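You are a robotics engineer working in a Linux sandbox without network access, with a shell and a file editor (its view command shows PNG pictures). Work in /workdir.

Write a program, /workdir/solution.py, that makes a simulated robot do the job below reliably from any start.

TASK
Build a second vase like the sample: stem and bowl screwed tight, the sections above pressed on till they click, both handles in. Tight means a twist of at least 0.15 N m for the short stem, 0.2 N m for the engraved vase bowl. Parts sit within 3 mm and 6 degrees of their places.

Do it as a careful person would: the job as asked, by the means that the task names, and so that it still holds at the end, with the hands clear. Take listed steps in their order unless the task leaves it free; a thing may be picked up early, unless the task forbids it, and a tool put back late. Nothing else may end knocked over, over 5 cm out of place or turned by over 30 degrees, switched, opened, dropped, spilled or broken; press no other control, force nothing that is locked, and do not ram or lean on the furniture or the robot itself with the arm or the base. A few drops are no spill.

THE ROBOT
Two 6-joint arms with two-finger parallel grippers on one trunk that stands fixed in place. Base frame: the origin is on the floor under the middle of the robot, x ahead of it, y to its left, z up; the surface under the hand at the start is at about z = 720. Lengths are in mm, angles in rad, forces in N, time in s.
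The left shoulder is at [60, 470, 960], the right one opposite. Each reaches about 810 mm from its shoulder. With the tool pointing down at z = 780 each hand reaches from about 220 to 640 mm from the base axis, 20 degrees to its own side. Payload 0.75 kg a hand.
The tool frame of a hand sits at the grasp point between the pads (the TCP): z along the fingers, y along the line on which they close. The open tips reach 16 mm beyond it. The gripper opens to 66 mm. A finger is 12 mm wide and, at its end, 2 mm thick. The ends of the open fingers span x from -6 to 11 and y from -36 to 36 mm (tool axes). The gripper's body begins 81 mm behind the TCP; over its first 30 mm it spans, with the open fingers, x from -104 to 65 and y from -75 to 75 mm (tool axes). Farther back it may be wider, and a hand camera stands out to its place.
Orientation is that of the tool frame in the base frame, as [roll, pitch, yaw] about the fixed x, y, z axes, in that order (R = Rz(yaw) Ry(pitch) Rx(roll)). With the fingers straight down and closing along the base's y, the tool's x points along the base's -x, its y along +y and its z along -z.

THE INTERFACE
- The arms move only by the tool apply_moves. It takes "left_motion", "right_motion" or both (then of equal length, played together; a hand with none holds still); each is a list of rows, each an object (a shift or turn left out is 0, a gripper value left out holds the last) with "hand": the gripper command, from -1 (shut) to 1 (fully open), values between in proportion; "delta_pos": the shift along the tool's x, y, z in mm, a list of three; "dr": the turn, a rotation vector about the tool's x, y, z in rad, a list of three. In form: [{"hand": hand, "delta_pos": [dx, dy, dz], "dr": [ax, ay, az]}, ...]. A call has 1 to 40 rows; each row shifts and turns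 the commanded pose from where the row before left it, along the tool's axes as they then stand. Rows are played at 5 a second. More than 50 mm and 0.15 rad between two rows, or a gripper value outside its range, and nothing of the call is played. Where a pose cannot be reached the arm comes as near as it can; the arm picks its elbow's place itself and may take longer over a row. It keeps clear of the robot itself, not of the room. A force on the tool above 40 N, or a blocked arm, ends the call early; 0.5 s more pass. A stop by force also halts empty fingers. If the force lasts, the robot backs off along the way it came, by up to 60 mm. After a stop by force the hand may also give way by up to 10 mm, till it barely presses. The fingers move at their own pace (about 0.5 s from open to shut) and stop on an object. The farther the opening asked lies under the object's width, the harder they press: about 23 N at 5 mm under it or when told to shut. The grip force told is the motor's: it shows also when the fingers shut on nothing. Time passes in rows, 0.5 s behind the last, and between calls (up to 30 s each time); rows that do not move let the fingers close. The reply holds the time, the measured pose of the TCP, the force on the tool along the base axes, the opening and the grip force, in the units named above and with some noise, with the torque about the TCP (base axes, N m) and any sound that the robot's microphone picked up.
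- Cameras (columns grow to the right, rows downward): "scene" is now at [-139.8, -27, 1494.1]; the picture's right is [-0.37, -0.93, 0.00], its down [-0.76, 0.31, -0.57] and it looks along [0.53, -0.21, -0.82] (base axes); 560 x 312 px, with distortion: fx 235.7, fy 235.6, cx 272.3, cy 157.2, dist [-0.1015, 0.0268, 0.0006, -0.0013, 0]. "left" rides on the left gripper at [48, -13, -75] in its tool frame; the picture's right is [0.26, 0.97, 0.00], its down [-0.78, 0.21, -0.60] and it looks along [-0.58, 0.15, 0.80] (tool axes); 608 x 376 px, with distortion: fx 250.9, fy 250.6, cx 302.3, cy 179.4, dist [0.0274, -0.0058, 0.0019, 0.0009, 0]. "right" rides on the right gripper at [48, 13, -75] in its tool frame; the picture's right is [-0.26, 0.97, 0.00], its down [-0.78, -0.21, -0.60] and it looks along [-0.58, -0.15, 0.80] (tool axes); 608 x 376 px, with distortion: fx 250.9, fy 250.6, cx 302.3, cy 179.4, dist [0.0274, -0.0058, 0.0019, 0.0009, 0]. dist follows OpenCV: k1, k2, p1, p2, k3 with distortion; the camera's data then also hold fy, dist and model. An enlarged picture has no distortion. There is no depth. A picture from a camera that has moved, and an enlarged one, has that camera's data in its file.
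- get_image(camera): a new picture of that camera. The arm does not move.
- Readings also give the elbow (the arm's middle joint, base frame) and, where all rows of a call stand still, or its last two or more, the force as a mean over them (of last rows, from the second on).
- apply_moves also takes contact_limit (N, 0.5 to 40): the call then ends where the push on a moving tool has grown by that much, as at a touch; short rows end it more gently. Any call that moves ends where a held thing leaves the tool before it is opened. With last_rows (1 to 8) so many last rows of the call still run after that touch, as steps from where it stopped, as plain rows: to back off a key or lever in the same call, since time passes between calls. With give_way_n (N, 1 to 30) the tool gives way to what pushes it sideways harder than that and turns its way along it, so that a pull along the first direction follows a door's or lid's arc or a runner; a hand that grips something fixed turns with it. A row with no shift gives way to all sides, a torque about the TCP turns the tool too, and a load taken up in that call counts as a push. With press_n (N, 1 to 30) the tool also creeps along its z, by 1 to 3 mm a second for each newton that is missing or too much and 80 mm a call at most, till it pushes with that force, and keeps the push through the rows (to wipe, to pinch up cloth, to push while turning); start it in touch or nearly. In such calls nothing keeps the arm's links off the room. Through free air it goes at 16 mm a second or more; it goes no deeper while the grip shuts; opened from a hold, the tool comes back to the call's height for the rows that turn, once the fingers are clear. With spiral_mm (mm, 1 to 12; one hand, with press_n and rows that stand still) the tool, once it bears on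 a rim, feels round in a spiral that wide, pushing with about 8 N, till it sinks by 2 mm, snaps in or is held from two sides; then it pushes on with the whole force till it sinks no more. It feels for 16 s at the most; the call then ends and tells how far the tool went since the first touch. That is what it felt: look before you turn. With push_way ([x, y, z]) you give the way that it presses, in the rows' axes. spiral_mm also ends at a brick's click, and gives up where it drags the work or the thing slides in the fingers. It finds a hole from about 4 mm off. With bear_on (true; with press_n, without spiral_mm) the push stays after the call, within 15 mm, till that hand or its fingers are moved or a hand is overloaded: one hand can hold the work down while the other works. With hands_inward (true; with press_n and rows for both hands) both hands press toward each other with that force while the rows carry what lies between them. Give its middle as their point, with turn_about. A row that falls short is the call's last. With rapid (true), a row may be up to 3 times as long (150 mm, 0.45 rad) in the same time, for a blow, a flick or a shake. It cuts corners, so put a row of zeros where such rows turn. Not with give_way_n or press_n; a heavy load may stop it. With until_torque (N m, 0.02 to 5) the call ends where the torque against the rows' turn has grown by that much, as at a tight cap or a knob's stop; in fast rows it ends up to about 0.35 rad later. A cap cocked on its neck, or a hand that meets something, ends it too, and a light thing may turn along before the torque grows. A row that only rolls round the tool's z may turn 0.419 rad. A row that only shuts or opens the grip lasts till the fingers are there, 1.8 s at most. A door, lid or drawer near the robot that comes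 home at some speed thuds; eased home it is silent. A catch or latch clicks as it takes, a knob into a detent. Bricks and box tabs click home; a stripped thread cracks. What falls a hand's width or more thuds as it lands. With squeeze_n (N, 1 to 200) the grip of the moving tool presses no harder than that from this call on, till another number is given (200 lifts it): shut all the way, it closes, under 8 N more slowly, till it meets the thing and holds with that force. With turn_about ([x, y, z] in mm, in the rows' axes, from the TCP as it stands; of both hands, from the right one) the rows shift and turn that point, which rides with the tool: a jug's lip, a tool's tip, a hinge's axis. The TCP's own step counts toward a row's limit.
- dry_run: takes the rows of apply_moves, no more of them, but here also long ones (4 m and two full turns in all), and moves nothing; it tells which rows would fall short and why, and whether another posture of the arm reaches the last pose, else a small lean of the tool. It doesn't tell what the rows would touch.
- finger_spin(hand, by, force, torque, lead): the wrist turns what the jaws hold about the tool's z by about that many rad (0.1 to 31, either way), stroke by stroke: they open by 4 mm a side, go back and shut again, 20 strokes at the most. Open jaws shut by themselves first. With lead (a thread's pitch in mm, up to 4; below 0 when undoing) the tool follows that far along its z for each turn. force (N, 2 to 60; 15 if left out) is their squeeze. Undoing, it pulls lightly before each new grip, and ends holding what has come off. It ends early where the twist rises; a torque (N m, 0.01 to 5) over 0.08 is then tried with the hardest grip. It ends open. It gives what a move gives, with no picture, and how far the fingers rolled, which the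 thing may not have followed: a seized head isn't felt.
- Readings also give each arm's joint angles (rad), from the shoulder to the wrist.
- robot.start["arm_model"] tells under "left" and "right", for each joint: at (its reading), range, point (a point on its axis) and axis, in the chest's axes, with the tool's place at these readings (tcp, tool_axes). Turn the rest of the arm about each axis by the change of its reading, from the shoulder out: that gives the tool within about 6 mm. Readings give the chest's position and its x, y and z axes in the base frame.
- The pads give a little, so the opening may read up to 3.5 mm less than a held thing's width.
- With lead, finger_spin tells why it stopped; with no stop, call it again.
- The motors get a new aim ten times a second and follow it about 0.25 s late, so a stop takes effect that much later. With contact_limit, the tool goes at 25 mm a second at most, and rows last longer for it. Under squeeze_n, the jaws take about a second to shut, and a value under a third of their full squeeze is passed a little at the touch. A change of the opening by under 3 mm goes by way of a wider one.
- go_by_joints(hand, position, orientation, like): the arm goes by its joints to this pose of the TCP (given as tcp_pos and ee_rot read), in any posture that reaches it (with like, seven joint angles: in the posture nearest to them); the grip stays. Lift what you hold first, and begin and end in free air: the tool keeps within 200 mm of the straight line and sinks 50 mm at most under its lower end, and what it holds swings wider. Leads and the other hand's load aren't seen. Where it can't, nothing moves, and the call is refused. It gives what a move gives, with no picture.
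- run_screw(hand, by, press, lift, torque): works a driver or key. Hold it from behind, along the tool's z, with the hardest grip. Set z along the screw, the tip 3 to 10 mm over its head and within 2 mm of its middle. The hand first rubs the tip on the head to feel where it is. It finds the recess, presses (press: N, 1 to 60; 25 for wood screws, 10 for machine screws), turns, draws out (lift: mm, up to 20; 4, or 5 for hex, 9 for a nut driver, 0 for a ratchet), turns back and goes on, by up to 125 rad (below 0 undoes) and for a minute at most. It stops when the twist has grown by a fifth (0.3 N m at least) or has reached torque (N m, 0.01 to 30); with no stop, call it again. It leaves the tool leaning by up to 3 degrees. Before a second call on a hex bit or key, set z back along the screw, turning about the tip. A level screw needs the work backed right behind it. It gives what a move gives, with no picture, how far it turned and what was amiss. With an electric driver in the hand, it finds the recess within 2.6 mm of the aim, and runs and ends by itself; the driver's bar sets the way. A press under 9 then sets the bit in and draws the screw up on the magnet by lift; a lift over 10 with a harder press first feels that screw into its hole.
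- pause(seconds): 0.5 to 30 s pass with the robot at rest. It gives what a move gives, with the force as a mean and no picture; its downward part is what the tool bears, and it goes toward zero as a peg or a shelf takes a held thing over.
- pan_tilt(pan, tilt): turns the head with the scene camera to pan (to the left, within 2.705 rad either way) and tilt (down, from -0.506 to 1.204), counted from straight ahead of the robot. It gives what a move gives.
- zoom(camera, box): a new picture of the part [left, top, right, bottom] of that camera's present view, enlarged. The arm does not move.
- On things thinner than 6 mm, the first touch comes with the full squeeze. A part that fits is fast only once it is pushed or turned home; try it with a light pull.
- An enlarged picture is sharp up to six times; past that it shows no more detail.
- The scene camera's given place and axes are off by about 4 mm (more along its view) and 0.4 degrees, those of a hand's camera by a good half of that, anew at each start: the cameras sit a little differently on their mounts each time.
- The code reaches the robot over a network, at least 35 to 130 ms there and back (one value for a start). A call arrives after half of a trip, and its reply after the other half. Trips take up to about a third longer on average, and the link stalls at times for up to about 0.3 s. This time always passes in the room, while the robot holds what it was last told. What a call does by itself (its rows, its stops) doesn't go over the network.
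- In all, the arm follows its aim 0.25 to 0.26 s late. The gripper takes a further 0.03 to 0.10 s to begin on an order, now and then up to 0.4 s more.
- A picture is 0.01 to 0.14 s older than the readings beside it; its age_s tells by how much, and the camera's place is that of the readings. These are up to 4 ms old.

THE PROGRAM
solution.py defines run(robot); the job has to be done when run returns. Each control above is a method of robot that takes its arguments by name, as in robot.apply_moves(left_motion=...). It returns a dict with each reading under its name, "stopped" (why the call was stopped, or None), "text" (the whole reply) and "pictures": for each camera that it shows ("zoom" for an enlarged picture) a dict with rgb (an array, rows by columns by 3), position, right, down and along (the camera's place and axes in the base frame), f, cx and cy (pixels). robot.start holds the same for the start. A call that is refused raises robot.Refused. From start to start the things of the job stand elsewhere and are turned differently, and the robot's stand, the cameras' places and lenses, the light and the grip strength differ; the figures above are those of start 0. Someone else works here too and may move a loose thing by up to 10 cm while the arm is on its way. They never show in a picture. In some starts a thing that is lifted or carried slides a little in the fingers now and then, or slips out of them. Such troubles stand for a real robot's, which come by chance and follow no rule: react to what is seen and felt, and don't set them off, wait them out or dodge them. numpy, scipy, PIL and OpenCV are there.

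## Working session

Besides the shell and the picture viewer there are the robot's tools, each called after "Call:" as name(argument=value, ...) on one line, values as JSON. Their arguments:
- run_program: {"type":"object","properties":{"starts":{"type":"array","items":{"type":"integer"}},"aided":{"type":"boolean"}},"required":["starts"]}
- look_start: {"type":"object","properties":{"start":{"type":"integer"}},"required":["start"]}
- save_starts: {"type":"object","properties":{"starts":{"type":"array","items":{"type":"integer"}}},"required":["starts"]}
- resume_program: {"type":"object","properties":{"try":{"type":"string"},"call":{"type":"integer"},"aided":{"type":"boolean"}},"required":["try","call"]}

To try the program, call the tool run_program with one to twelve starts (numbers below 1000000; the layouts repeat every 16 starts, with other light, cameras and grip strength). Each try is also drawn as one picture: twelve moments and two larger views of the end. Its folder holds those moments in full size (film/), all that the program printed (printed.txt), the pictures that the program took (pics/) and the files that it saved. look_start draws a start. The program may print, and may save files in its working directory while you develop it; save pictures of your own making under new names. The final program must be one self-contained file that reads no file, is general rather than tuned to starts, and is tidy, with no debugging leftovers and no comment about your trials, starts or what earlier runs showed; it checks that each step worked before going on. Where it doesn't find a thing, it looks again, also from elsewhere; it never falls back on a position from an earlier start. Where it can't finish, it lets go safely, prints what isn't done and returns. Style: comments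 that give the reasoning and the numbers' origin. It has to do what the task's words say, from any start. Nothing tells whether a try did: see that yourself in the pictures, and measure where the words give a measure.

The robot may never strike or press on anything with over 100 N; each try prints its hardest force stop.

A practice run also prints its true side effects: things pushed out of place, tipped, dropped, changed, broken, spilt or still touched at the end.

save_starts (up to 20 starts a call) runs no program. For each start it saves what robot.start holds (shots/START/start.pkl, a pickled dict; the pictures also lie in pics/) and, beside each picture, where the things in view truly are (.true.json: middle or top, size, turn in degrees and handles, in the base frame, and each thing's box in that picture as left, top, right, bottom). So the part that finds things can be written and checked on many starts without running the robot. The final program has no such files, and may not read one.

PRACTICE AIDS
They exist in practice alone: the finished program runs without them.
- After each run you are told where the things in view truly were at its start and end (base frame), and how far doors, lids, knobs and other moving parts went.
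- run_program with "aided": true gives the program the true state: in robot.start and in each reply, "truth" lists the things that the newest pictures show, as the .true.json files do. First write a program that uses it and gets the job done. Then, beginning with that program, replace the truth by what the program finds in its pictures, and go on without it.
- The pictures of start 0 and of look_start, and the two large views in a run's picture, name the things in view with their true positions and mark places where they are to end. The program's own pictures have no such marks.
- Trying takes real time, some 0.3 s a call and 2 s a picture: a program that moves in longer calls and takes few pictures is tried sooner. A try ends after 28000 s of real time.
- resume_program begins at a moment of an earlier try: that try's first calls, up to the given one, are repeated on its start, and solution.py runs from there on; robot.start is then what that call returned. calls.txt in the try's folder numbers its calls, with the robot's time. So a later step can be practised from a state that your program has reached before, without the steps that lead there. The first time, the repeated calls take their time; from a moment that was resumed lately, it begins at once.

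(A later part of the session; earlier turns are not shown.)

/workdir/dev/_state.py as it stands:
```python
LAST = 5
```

View /workdir/runs/028_start0/film.png

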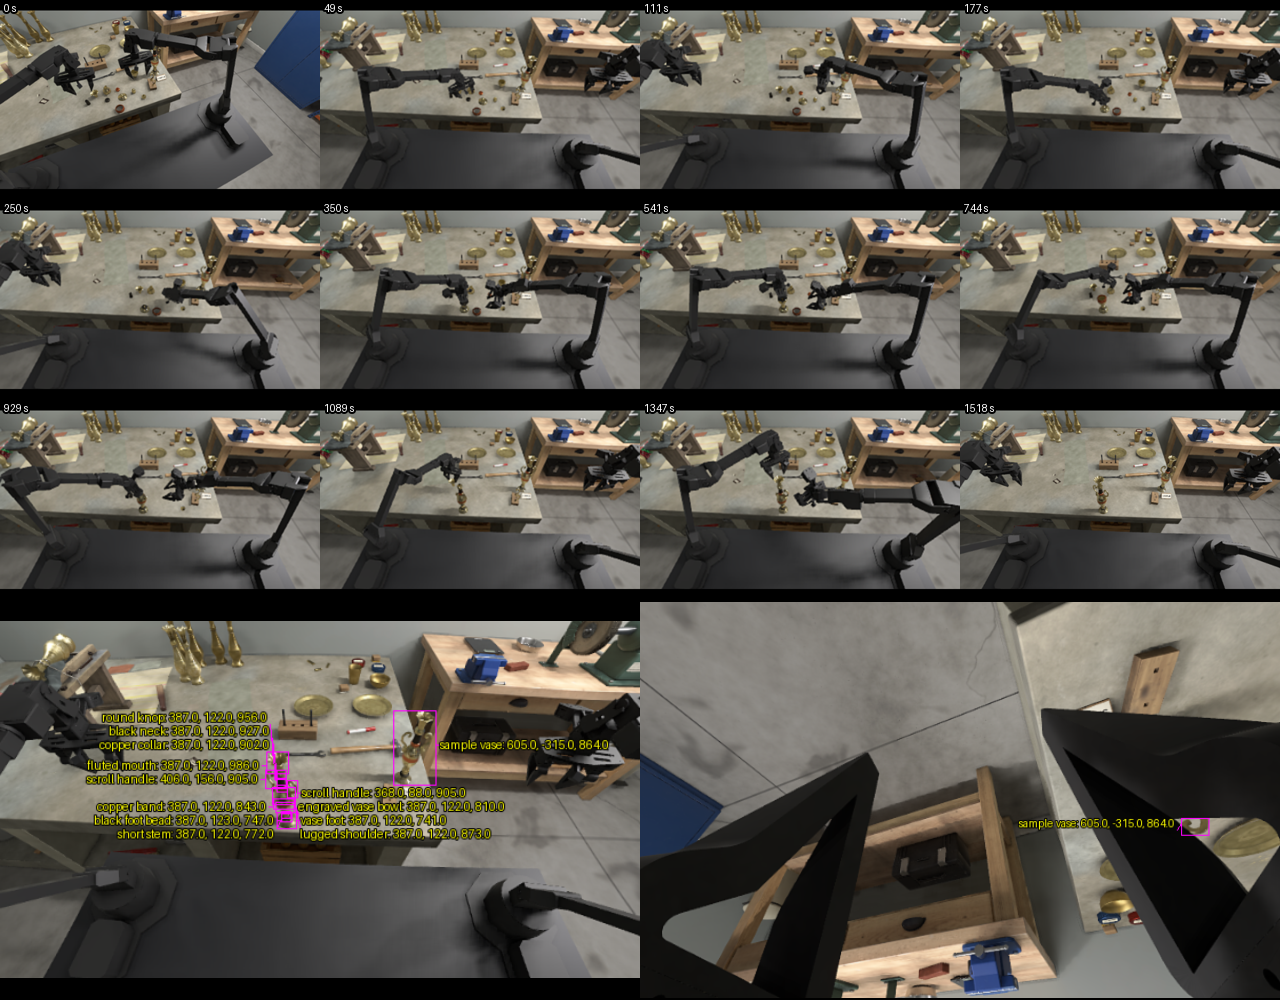

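```bash
cd /workdir; ls; wc -l src/*.py; cat dev/build.sh; cat dev/wrap.py; cat dev/resume.sh
```

```text
__pycache__
dev
pics
runs
shots
solution.py
src
start0
    90 src/a_geom.py
   201 src/b_shapes.py
    81 src/c_parts.py
   365 src/d_vision.py
   453 src/e_arm.py
   257 src/f_cell.py
   180 src/g_plan.py
   389 src/h_job.py
  2016 total
#!/bin/bash
# build.sh [extra files]: concatenates the sources and the given files into solution.py
cd /workdir; cat src/[a-z]_*.py "$@" > solution.py; python3 -m py_compile solution.py && wc -l solution.py


# ================================================================ development wrapper
import pickle, io, base64, zlib, sys, time, traceback
np.set_printoptions(precision=2, suppress=True, linewidth=200)
NAMES={'vase foot':'foot','black foot bead':'bead','short stem':'stem','engraved vase bowl':'bowl','copper band':'band','lugged shoulder':'shoulder','copper collar':'collar','black neck':'neck','round knop':'knop','fluted mouth':'mouth','handle block':'block','sample vase':'sample','sample sign':'sign'}
STD = ('time_s', 'left_', 'right_', 'chest', 'head pan')
LOG, REPLIES, STATE, OUT, CUR = [], [], None, '.', [None]
def log(*a):
    j = CUR[0]; LOG.append('%4d %4.0f ' % (j.ncalls, j.now) + ' '.join(str(x) for x in a))
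def extra(r): return ' | '.join(l for l in r['text'].split('\n') if not l.startswith(STD) and 'joints allow' not in l)
def _registry(robot):
    reg = {'robot': robot}
    reg.update({'class ' + k: v for k, v in globals().items() if isinstance(v, type) and v.__module__ == Arm.__module__})
    reg.update({'shape ' + k: v for k, v in SHAPES.items()})
    reg.update({'const ' + k: v for k, v in globals().items() if isinstance(v, Shape)})
    return reg
def freeze(job):
    ids = {id(v): k for k, v in _registry(job.robot).items()}
    class P(pickle.Pickler):
        def persistent_id(s, o):
            if isinstance(o, np.ndarray) and o.size > 100000: return 'blank %s' % ' '.join(map(str, o.shape))
            return ids.get(id(o))
    f = io.BytesIO(); P(f).dump(job)
    return base64.b64encode(zlib.compress(f.getvalue())).decode()
def thaw(robot, state):
    reg = _registry(robot)
    class U(pickle.Unpickler):
        def persistent_load(s, k): return np.zeros([int(x) for x in k.split()[1:]], np.float32) if k.startswith('blank') else reg[k]
    return U(io.BytesIO(zlib.decompress(base64.b64decode(state)))).load()
def overlay(view, bodies, text):
    im = np.ascontiguousarray(np.clip(view.rgb, 0, 255).astype(np.uint8)[:, :, ::-1])
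    for b in bodies:
        if b.drawn:
            o = Outline(view, b, bodies, 7)
            for p, k in zip(o.uv, o.rim): cv2.circle(im, tuple(int(x) for x in p * 16), 14, (0, 255, 0) if k else (255, 0, 255), -1, cv2.LINE_AA, 4)
    if view.pose[2, 1] > 0: im = np.ascontiguousarray(im[::-1, ::-1])
    cv2.putText(im, text, (3, 14), 0, 0.5, (0, 255, 255), 1)
    return im
_fit = fit
def fit(views, bodies, reaches):
    counts = _fit(views, bodies, reaches); who = sys._getframe(1).f_code.co_name; j = CUR[0]
    if who == 'pin_down': who = sys._getframe(2).f_code.co_name
    if j is not None and who != 'candidates':
        j.counts = counts; j.fitted = (views, bodies)
        if OUT != '.':
            for view, _ in views[:2]:
                name = '%04d_%s' % (getattr(view, 'index', 0), who)
                cv2.imwrite('%s/%s.jpg' % (OUT, name), overlay(view, bodies, name + ' %.2f' % share(counts)))
    return counts
_pin_down = pin_down
def pin_down(view, thing, others):
    match = _pin_down(view, thing, others); CUR[0] and setattr(CUR[0], 'match', match)
    return match
class DArm(Arm):
    def settle(s, T, point=(0, 0, 0), within=0.6):
        n = s.cell.ncalls; Arm.settle(s, T, point, within); e = apply(T, point) - apply(s.tool, point)
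        log('      settle', s.cell.ncalls - n, 'calls', e, np.degrees(difference(T, s.tool)[3:]).round(1))
    def lower(s, by, stride):
        T = s.tool
        try: Arm.lower(s, by, stride)
        finally: log('      lower %.1f' % by, s.tool[:3, 3] - T[:3, 3] + UP * by, 'F', s.force)
    def close_on(s, thing, width):
        try: Arm.close_on(s, thing, width)
        finally: log('      close gap', s.gap, 'of', width, 'hold', s.hold[:3, 3] if s.held else None)
    def press(s, force, rows=2):
        z = s.tool[:3, 3]; Arm.press(s, force, rows)
        if force: log('      press', force, s.tool[:3, 3] - z, 'F', s.force)
    def orbit(s, angle, sink=0.):
        z = s.tool[:3, 3]; Arm.orbit(s, angle, sink); log('      orbit %.1f' % angle, s.tool[:3, 3] - z, 'F', s.force, 'tz', s.torque[2], 'gap', s.gap)
    def touch_down(s):
        z = s.tool[:3, 3]; Arm.touch_down(s); log('      touch', s.tool[:3, 3] - z, 'F', s.force)
    def learn(s):
        Arm.learn(s); res = [difference(seen, s.tool_at(q) @ s.mount) for q, seen, _ in s.sightings]
        log('   learn', s.hand, len(res), 'offs', np.degrees(s.offsets).round(1), 'base', s.base.round(1), 'res', np.array([norm(r[:3]) for r in res]).round(1))
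class DJob(Job):
    def __init__(s, robot):
        s.ncalls, s.now, s.true, s.step = 0, 0., {}, 0; CUR[0] = s; s.note(robot.start.get('truth'))
        Job.__init__(s, robot)
        for arm in s.arms.values(): arm.__class__ = DArm
    def __getstate__(s): return {k: v for k, v in s.__dict__.items() if k not in ('fitted',)}
    def note(s, truth):
        for t in truth or []: s.true[NAMES.get(t['name'], t['name'])] = t
    def call(s, name, **kw):
        s.ncalls += 1
        try: r = Job.call(s, name, **kw)
        except s.robot.Refused as e:
            REPLIES.append((s.ncalls, name, str(e))); log('#', name, 'REFUSED', e); raise
        s.note(r.get('truth')); s.now = r.get('time_s', s.now)
        if OUT == '.':
            REPLIES.append((s.ncalls, name, {**r, 'pictures': {k: {**p, 'rgb': cv2.imencode('.png', np.asarray(p['rgb']), [cv2.IMWRITE_PNG_COMPRESSION, 1])[1]} for k, p in r.get('pictures', {}).items() if name in ('zoom', 'get_image')}}))
        if 'left_tcp_pos' in r and extra(r): log('#', name, extra(r)[:300])
        return r
    def look(s, camera, at=None, span=30.):
        v = Job.look(s, camera, at, span); v.index = s.ncalls
        return v
    def err(s, name):
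        t = s.true.get(name)
        return (s.things[name].place[:2] - t['centre'][:2]).round(1) if t and name in s.things else ''
    def confirm(s, name, views):
        P = s.things[name].place; ok = Job.confirm(s, name, views)
        log('   confirm', name, ok, 'match %.2f' % s.match, 'moved', (s.things[name].place - P).round(1) if ok else '', 'err', s.err(name)); return ok
    def seek(s, views):
        before = set(s.missing); ok = Job.seek(s, views)
        if before: log('   seek found', [(n, s.things[n].place[:2].round().tolist()) for n in before - set(s.missing)], 'missing', list(s.missing))
        return ok
    def survey(s):
        Job.survey(s); log('   errors', ' '.join('%s %s' % (n, s.err(n)) for n in s.things), 'head', difference(s.head_error @ s.lenses['scene'].pose, s.lenses['scene'].pose)[:3])
    def choose_site(s):
        site = Job.choose_site(s); log('   site', site, 'from', s.vase.place); return site
    def take(s, name, grasp, piece=None):
        log('  take', name, grasp.arm.hand, 'lean %.2f cost %.1f' % (-math.asin(grasp.tool[2, 0]), grasp.cost)); Job.take(s, name, grasp, piece)
    def put(s, name, goals):
        Job.put(s, name, goals); log('  put', name, s.things[name].place)
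    def regard(s, arm):
        H = arm.hold; Job.regard(s, arm); d = difference(arm.hold, H); log('      regard %.2f' % share(s.counts), d[:3], np.degrees(d[3:]).round(1))
    def watch(s, arm, P, busy):
        q = arm.q; ok = Job.watch(s, arm, P, busy); eye = apply(arm.tool, arm.mount[:3, 3])
        log('   watch', arm.hand, ok, 'moved' if norm(q - arm.q) > 0.02 else 'stays', 'far %.0f slope %.2f' % (norm(eye - P), unit(eye - P)[2])); return ok
    def observe(s, arm, joint, first=False):
        V, H, n = s.vase.pose, arm.hold, len(s.vase.pieces); pose = None
        try: pose = Job.observe(s, arm, joint, first)
        finally:
            c = s.counts; side = s.fitted[0][-1][0]; d = (side.pose @ inverse(arm.other.tool @ arm.other.mount)); P = apply(V, joint)
            txt = 'vase %d:%.2f' % (c[:n, 0].sum(), share(c[:n])) + ' top %d:%.2f' % (c[n - 1, 0], share(c[n - 1])) + ' fing %.2f' % share(c[n])
            if arm.held is not None: txt += ' part %d:%.2f slid %s' % (c[n + 1, 0], share(c[n + 1]), (arm.hold - H)[:3, 3].round(1))
            txt += ' vase %s cam %s' % ((apply(s.vase.pose, joint) - P).round(1), (apply(d, P) - P).round(1))
            if pose is not None:
                rel = inverse(s.vase.pose) @ pose; lat = s.vase.pose[:3, :3] @ ((rel[:3, 3] - joint) * [1, 1, 0])
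                txt += ' rel %s z %.1f tilt %.1f' % (lat[:2], rel[2, 3], math.degrees(norm(swing(rel[:3, 2], UP))))
            log('    observe', 'first' * first, txt)
        return pose
    def recover(s):
        log(' RECOVER'); Job.recover(s)
    def persist(s, step, *args):
        def logged(*a):
            try: return step(*a)
            except (Trouble, s.robot.Refused) as t:
                log(' TROUBLE', t, ' < '.join(f.name for f in traceback.extract_tb(t.__traceback__)[::-1][:6])); print(s.ncalls, step.__name__, args, end=' '); raise
        Job.persist(s, logged, *args)
def run(robot):
    t0 = time.time(); job = CUR[0] = DJob(robot) if STATE is None else thaw(robot, STATE); states = {}
    start = {k: v for k, v in robot.start.items()}
    try:
        steps = job.steps()
        for k in range(job.step, min(len(steps), LAST)):
            job.step = k; states[k] = (job.ncalls, freeze(job)); log('STEP', k, steps[k][0], 'real %.0f' % (time.time() - t0))
            try: job.persist(*steps[k][1:])
            except Trouble:
                job.give_up(); print('Not done: ' + '; '.join(what for what, *_ in steps[k:])); return
        job.step = k + 1; states[k + 1] = (job.ncalls, freeze(job))
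        print('The vase is built.' if LAST >= len(steps) else 'stopped')
    except Exception:
        print(traceback.format_exc()[-900:])
    finally:
        log('END real %.0f cpu %.0f' % (time.time() - t0, time.process_time())); print(LOG[-1])
        open(OUT + '/log.txt', 'w').write('\n'.join(LOG) + '\n')
        if OUT == '.': pickle.dump(dict(start=start, replies=REPLIES, states=states), open('replay.pkl', 'wb'))
LAST = 99
#!/bin/bash
# resume.sh RUN STEP [LAST]: builds solution.py to go on from that step of that run, and tells the call
cd /workdir; python3 - "$@" <<'P'
import pickle,sys,glob
run=glob.glob('runs/%s*'%sys.argv[1])[0]; n,state=pickle.load(open(run+'/replay.pkl','rb'))['states'][int(sys.argv[2])]
open('dev/_state.py','w').write('STATE = %r\nLAST = %s\n'%(state,sys.argv[3] if len(sys.argv)>3 else 99)); print(run,'call',n)
P
dev/build.sh dev/wrap.py dev/_state.py
```

```bash
cd /workdir; cat src/a_*.py src/b_*.py
```

```text
import collections
import contextlib
import itertools
import math

import cv2
import numpy as np
from scipy.interpolate import CubicSpline
from scipy.linalg import block_diag
from scipy.spatial import ConvexHull
from scipy.spatial.transform import Rotation

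TABLE = 720.0
UP = np.array([0.0, 0.0, 1.0])
DOWN = np.diag([-1.0, 1.0, -1.0])       # tool axes with the fingers straight down


# ---------------------------------------------------------------- geometry

def vec(*values):
    return np.array(values, float)


def norm(v):
    return float(np.linalg.norm(v))


def unit(v):
    return v / np.maximum(np.linalg.norm(v, axis=-1, keepdims=True), 1e-9)


def rot(v):
    return cv2.Rodrigues(np.array(v, float))[0]


def rotvec(R):
    return Rotation.from_matrix(R).as_rotvec()


def wrap(angle, period=2 * math.pi):
    return (angle + period / 2) % period - period / 2


def frame(p=(0, 0, 0), R=np.eye(3)):
    T = np.eye(4)
    T[:3, :3], T[:3, 3] = R, p
    return T


def inverse(T):
    return frame(-T[:3, :3].T @ T[:3, 3], T[:3, :3].T)


def apply(T, P):
    return np.asarray(P, float) @ T[:3, :3].T + T[:3, 3]


def shifted(T, by):
    return frame(by) @ T


def twist(x, centre):
    """The motion that shifts `centre` by x[:3] and turns about it by x[3:]."""
    R = rot(x[3:])
    return frame(centre + x[:3] - R @ centre, R)


def difference(A, B):
    """Shift and turn (base axes) that take pose B to pose A."""
    return np.concatenate([A[..., :3, 3] - B[..., :3, 3], rotvec(A[..., :3, :3] @ np.swapaxes(B[..., :3, :3], -1, -2))], -1)


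def swing(a, b):
    """The shortest turn from direction a to direction b, as a rotation vector."""
    axis = np.cross(unit(a), unit(b))
    return unit(axis) * math.atan2(norm(axis), unit(a) @ unit(b))


def upright(T, about):
    """The pose T, turned about a point so that its z is vertical."""
    return twist(np.r_[0, 0, 0, swing(T[:3, 2], UP)], about) @ T


def heading(v):
    return np.arctan2(v[..., 1], v[..., 0])


def facing(P, towards, lean=0.0, turn=0.0):
    """A tool pose whose fingers lean from straight down toward a heading; its camera is behind them."""
    return frame(P, rot(UP * towards) @ rot([0, -lean, 0]) @ DOWN @ rot([0, 0, turn]))


# ---------------------------------------------------------------- shapes
# A solid gives its contour as seen from a point (points, tangents, outward
# normals, and whether each lies on the outline or on an inner crease) and
# tells which points lie inside it.

def merged(pieces):
    return tuple(np.concatenate(column) for column in zip(*pieces))


class Lathe:
    """A turned solid. The profile (radius, height) runs out along the bottom, up and in again."""
    CELL = 0.2

    def __init__(self, profile, faint=None):
        self.profile = np.array(profile, float)
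        self.faint = faint      # above this height the profile is only a rough bound
        self.run = np.roll(self.profile, -1, axis=0) - self.profile
        self.normal = unit(self.run[:, ::-1] * [1, -1])
        self.sharp = np.sum(self.normal * np.roll(self.normal, 1, axis=0), axis=1) < 0.8
        low, high = self.profile[:, 1].min(), self.profile[:, 1].max()
        radius = self.profile[:, 0].max()
        self.centre, self.bound = vec(0, 0, (low + high) / 2), math.hypot(radius, (high - low) / 2)
        self.low = low
        self.mask = np.zeros((int((high - low) / self.CELL) + 1, int(radius / self.CELL) + 1), np.uint8)
        cv2.fillPoly(self.mask, [np.int32(((self.profile - [0, low]) / self.CELL - 0.5) * 16)], 1, shift=4)

    def inside(self, P):
        row = np.floor((P[..., 2] - self.low) / self.CELL).astype(int)
        col = (np.hypot(P[..., 0], P[..., 1]) / self.CELL).astype(int)
        ok = (row >= 0) & (row < self.mask.shape[0]) & (col < self.mask.shape[1])
        return ok & (self.mask[np.where(ok, row, 0), np.where(ok, col, 0)] > 0)

    def contour(self, eye, spacing):
        (r, z), (nr, nz) = self.profile.T, self.normal.T
        far, towards = max(math.hypot(eye[0], eye[1]), 1e-6), heading(eye)
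        offset = nz * (eye[2] - z) - nr * r
        # Each profile corner is a circle: it shows where just one of its two
        # faces is turned to the eye, or where both are and it is a sharp crease.
        counts = np.maximum((2 * math.pi * r / spacing).astype(int), 1)
        i = np.repeat(np.arange(len(r)), counts)
        phi = 2 * math.pi * ((np.arange(len(i)) - np.repeat(np.cumsum(counts) - counts, counts) + 0.5) / counts[i])
        front, front_before = (nr[j] * far * np.cos(phi) + offset[j] > 0 for j in (i, i - 1))
        keep = ((front != front_before) | (front & self.sharp[i])) & (r[i] > 1)
        i, phi, outline = i[keep], phi[keep] + towards, (front != front_before)[keep]
        out = np.c_[np.cos(phi), np.sin(phi), np.zeros(len(phi))]
        mean = unit(self.normal[i] + self.normal[i - 1])
        circles = (out * r[i, None] + UP * z[i, None], np.cross(UP, out), out * mean[:, :1] + UP * mean[:, 1:], outline)
        # Each profile segment is a cone with two straight outline edges.
        length = np.linalg.norm(self.run, axis=1)
        s = np.arange(spacing / 2, length.sum(), spacing)
        i = np.searchsorted(np.cumsum(length), s)
        at = self.profile[i] + self.run[i] * (1 - (np.cumsum(length)[i] - s) / length[i])[:, None]
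        keep = (np.abs(offset[i]) < np.abs(nr[i]) * far) & (at[:, 0] > 1)
        i, at = np.tile(i[keep], 2), np.tile(at[keep], (2, 1))
        phi = towards + np.arccos(-offset[i] / (nr[i] * far)) * np.repeat([1, -1], len(i) // 2)
        out = np.c_[np.cos(phi), np.sin(phi), np.zeros(len(phi))]
        lines = (out * at[:, :1] + UP * at[:, 1:], unit(out * self.run[i, :1] + UP * self.run[i, 1:]),
                 out * nr[i, None] + UP * nz[i, None], np.ones(len(i), bool))
        points = merged([circles, lines])
        return points if self.faint is None else tuple(a[points[0][:, 2] < self.faint] for a in points)


class Hull:
    """The convex solid round some corners."""

    def __init__(self, corners, drawn=True, above=-1e3):
        self.corners, self.above = np.array(corners, float), above      # only edges above that z are drawn
        hull = ConvexHull(self.corners)
        self.planes = np.unique(hull.equations.round(5), axis=0)
        self.edges = [(*self.corners[np.delete(hull.simplices[a], k)], hull.equations[a, :3], hull.equations[b, :3])
                      for a in range(len(hull.simplices)) for k, b in enumerate(hull.neighbors[a])
                      if drawn and a < b and hull.equations[a, :3] @ hull.equations[b, :3] < 0.99]
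        self.centre = (self.corners.min(0) + self.corners.max(0)) / 2
        self.bound = np.linalg.norm(self.corners - self.centre, axis=1).max()

    def inside(self, P):
        return (P @ self.planes[:, :3].T + self.planes[:, 3] < 0).all(-1)

    def contour(self, eye, spacing):
        pieces = [(np.zeros((0, 3)),) * 3 + (np.zeros(0, bool),)]
        for a, b, n, m in self.edges:
            facing = int(n @ (eye - a) > 0) + int(m @ (eye - a) > 0)
            if facing:
                count = max(int(norm(b - a) / spacing), 1)
                ones = np.ones((count, 1))
                pieces.append((a + (b - a) * ((np.arange(count) + 0.5) / count)[:, None], ones * unit(b - a),
                               ones * unit(n + m), np.full(count, facing == 1)))
        points = merged(pieces)
        return tuple(a[points[0][:, 2] > self.above] for a in points)


def box(x, y, z, drawn=True):
    return Hull([(a, b, c) for a in x for b in y for c in z], drawn)


class Tube:
    """A round bar bent through some points of the x-z plane."""

    def __init__(self, points, radius, step=1.0):
        points = np.reshape(points, (-1, 2))
        run = np.r_[0, np.cumsum(np.linalg.norm(np.diff(points, axis=0), axis=1))]
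        path = CubicSpline(run, points, bc_type='natural')(np.arange(0, run[-1], step))
        self.path, self.radius, self.step = np.insert(path, 1, 0, axis=1), radius, step
        self.along = unit(np.gradient(self.path, axis=0))
        self.centre = (self.path.min(0) + self.path.max(0)) / 2
        self.bound = np.linalg.norm(self.path - self.centre, axis=1).max() + radius

    def inside(self, P):
        result = np.abs(P[..., 1]) < self.radius
        result[result] = np.linalg.norm(P[result][:, None] - self.path[2:-2], axis=-1).min(1, initial=99) < self.radius
        return result

    def contour(self, eye, spacing):
        every = max(int(round(spacing / self.step)), 1)
        path, along = self.path[1:-1:every], self.along[1:-1:every]
        side = np.cross(along, unit(eye - path))
        keep = np.linalg.norm(side, axis=1) > 0.4
        path, along, side = path[keep], along[keep], unit(side[keep])
        return merged([(path + sign * self.radius * side, along, sign * side, np.ones(len(path), bool))
                       for sign in (1, -1)])


class Wire:
    """A closed level line through points that lie close together: an outer rim, or a crease on a top face."""

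    def __init__(self, points, along, rim):
        self.points, self.along, self.rim = points, unit(along), rim
        self.step = norm(points[1] - points[0])
        self.centre, self.bound = points.mean(0), 0.0

    def contour(self, eye, spacing):
        every = max(int(round(spacing / self.step)), 1)
        along = self.along[::every]
        out = unit(np.cross(along, UP)) if self.rim else np.broadcast_to(UP, along.shape)
        return self.points[::every], along, out, np.full(len(along), self.rim)


def square(x, half, z):
    corners = vec(x, 0, z) + half * vec((1, 1, 0), (-1, 1, 0), (-1, -1, 0), (1, -1, 0), (1, 1, 0))
    points = np.concatenate([np.linspace(a, b, 25)[2:-2] for a, b in zip(corners, corners[1:])])
    return Wire(points, np.repeat(np.diff(corners, axis=0), 21, axis=0), False)


class Shape:
    """Solids of one colour. Its frame has z up from the middle of its bottom face.

    pillars: upright cylinders (x, y, radius, top) that cover it, for keeping clear.
    seat: the height of the face on which the next section comes to rest.
    fold: how many turns about its axis look alike (0: all).
    """

    def __init__(self, colour, solids, pillars=(), seat=0.0, fold=1):
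        self.colour, self.solids, self.seat, self.fold = colour, solids, seat, fold
        self.pillars = np.reshape(np.array(pillars, float), (-1, 4))
        self.radius = (np.hypot(*self.pillars[:, :2].T) + self.pillars[:, 2]).max(initial=0)
        self.height = self.pillars[:, 3].max(initial=0)
        self.middle = np.mean([solid.centre for solid in solids], axis=0)
        self.bound = max(norm(solid.centre - self.middle) + solid.bound for solid in solids)
        counts = (self.pillars[:, 3] / self.pillars[:, 2] / 2).astype(int) + 1      # of balls (centre, radius) to a pillar
        self.balls = np.array([(x, y, top * (k + 0.5) / count, math.hypot(radius, top / count / 2))
                               for (x, y, radius, top), count in zip(self.pillars, counts) for k in range(count)])


class Body:
    """A shape at a pose. Bodies with the same mover are fitted as one rigid piece; undrawn ones only hide others."""

    def __init__(self, shape, pose, mover=None, drawn=True):
        self.shape, self.pose, self.mover, self.drawn = shape, pose, mover, drawn


class Thing:
    """Shapes that move as one: a list of (shape, its pose in the thing's frame), and the thing's pose."""

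    def __init__(self, pieces, pose):
        self.pieces, self.pose = list(pieces), pose

    @property
    def shape(self):
        return self.pieces[0][0]

    @property
    def place(self):
        return self.pose[:3, 3]

    @property
    def middle(self):
        return apply(self.pose @ self.pieces[0][1], [0, 0, self.shape.height / 2])

    def stand(self, level):
        """Notes that it has been let go of, and stands upright at that level."""
        self.pose = frame([*self.place[:2], level], upright(self.pose, self.place)[:3, :3])

    def bodies(self, mover=None, drawn=True):
        return [Body(shape, self.pose @ place, mover, drawn) for shape, place in self.pieces]

    def posts(self):
        """Upright cylinders (x, y, radius, z of the top) that cover it."""
        return [(*apply(body.pose, [x, y, 0])[:2], radius, body.pose[2, 3] + top)
                for body in self.bodies() for x, y, radius, top in body.shape.pillars]
```

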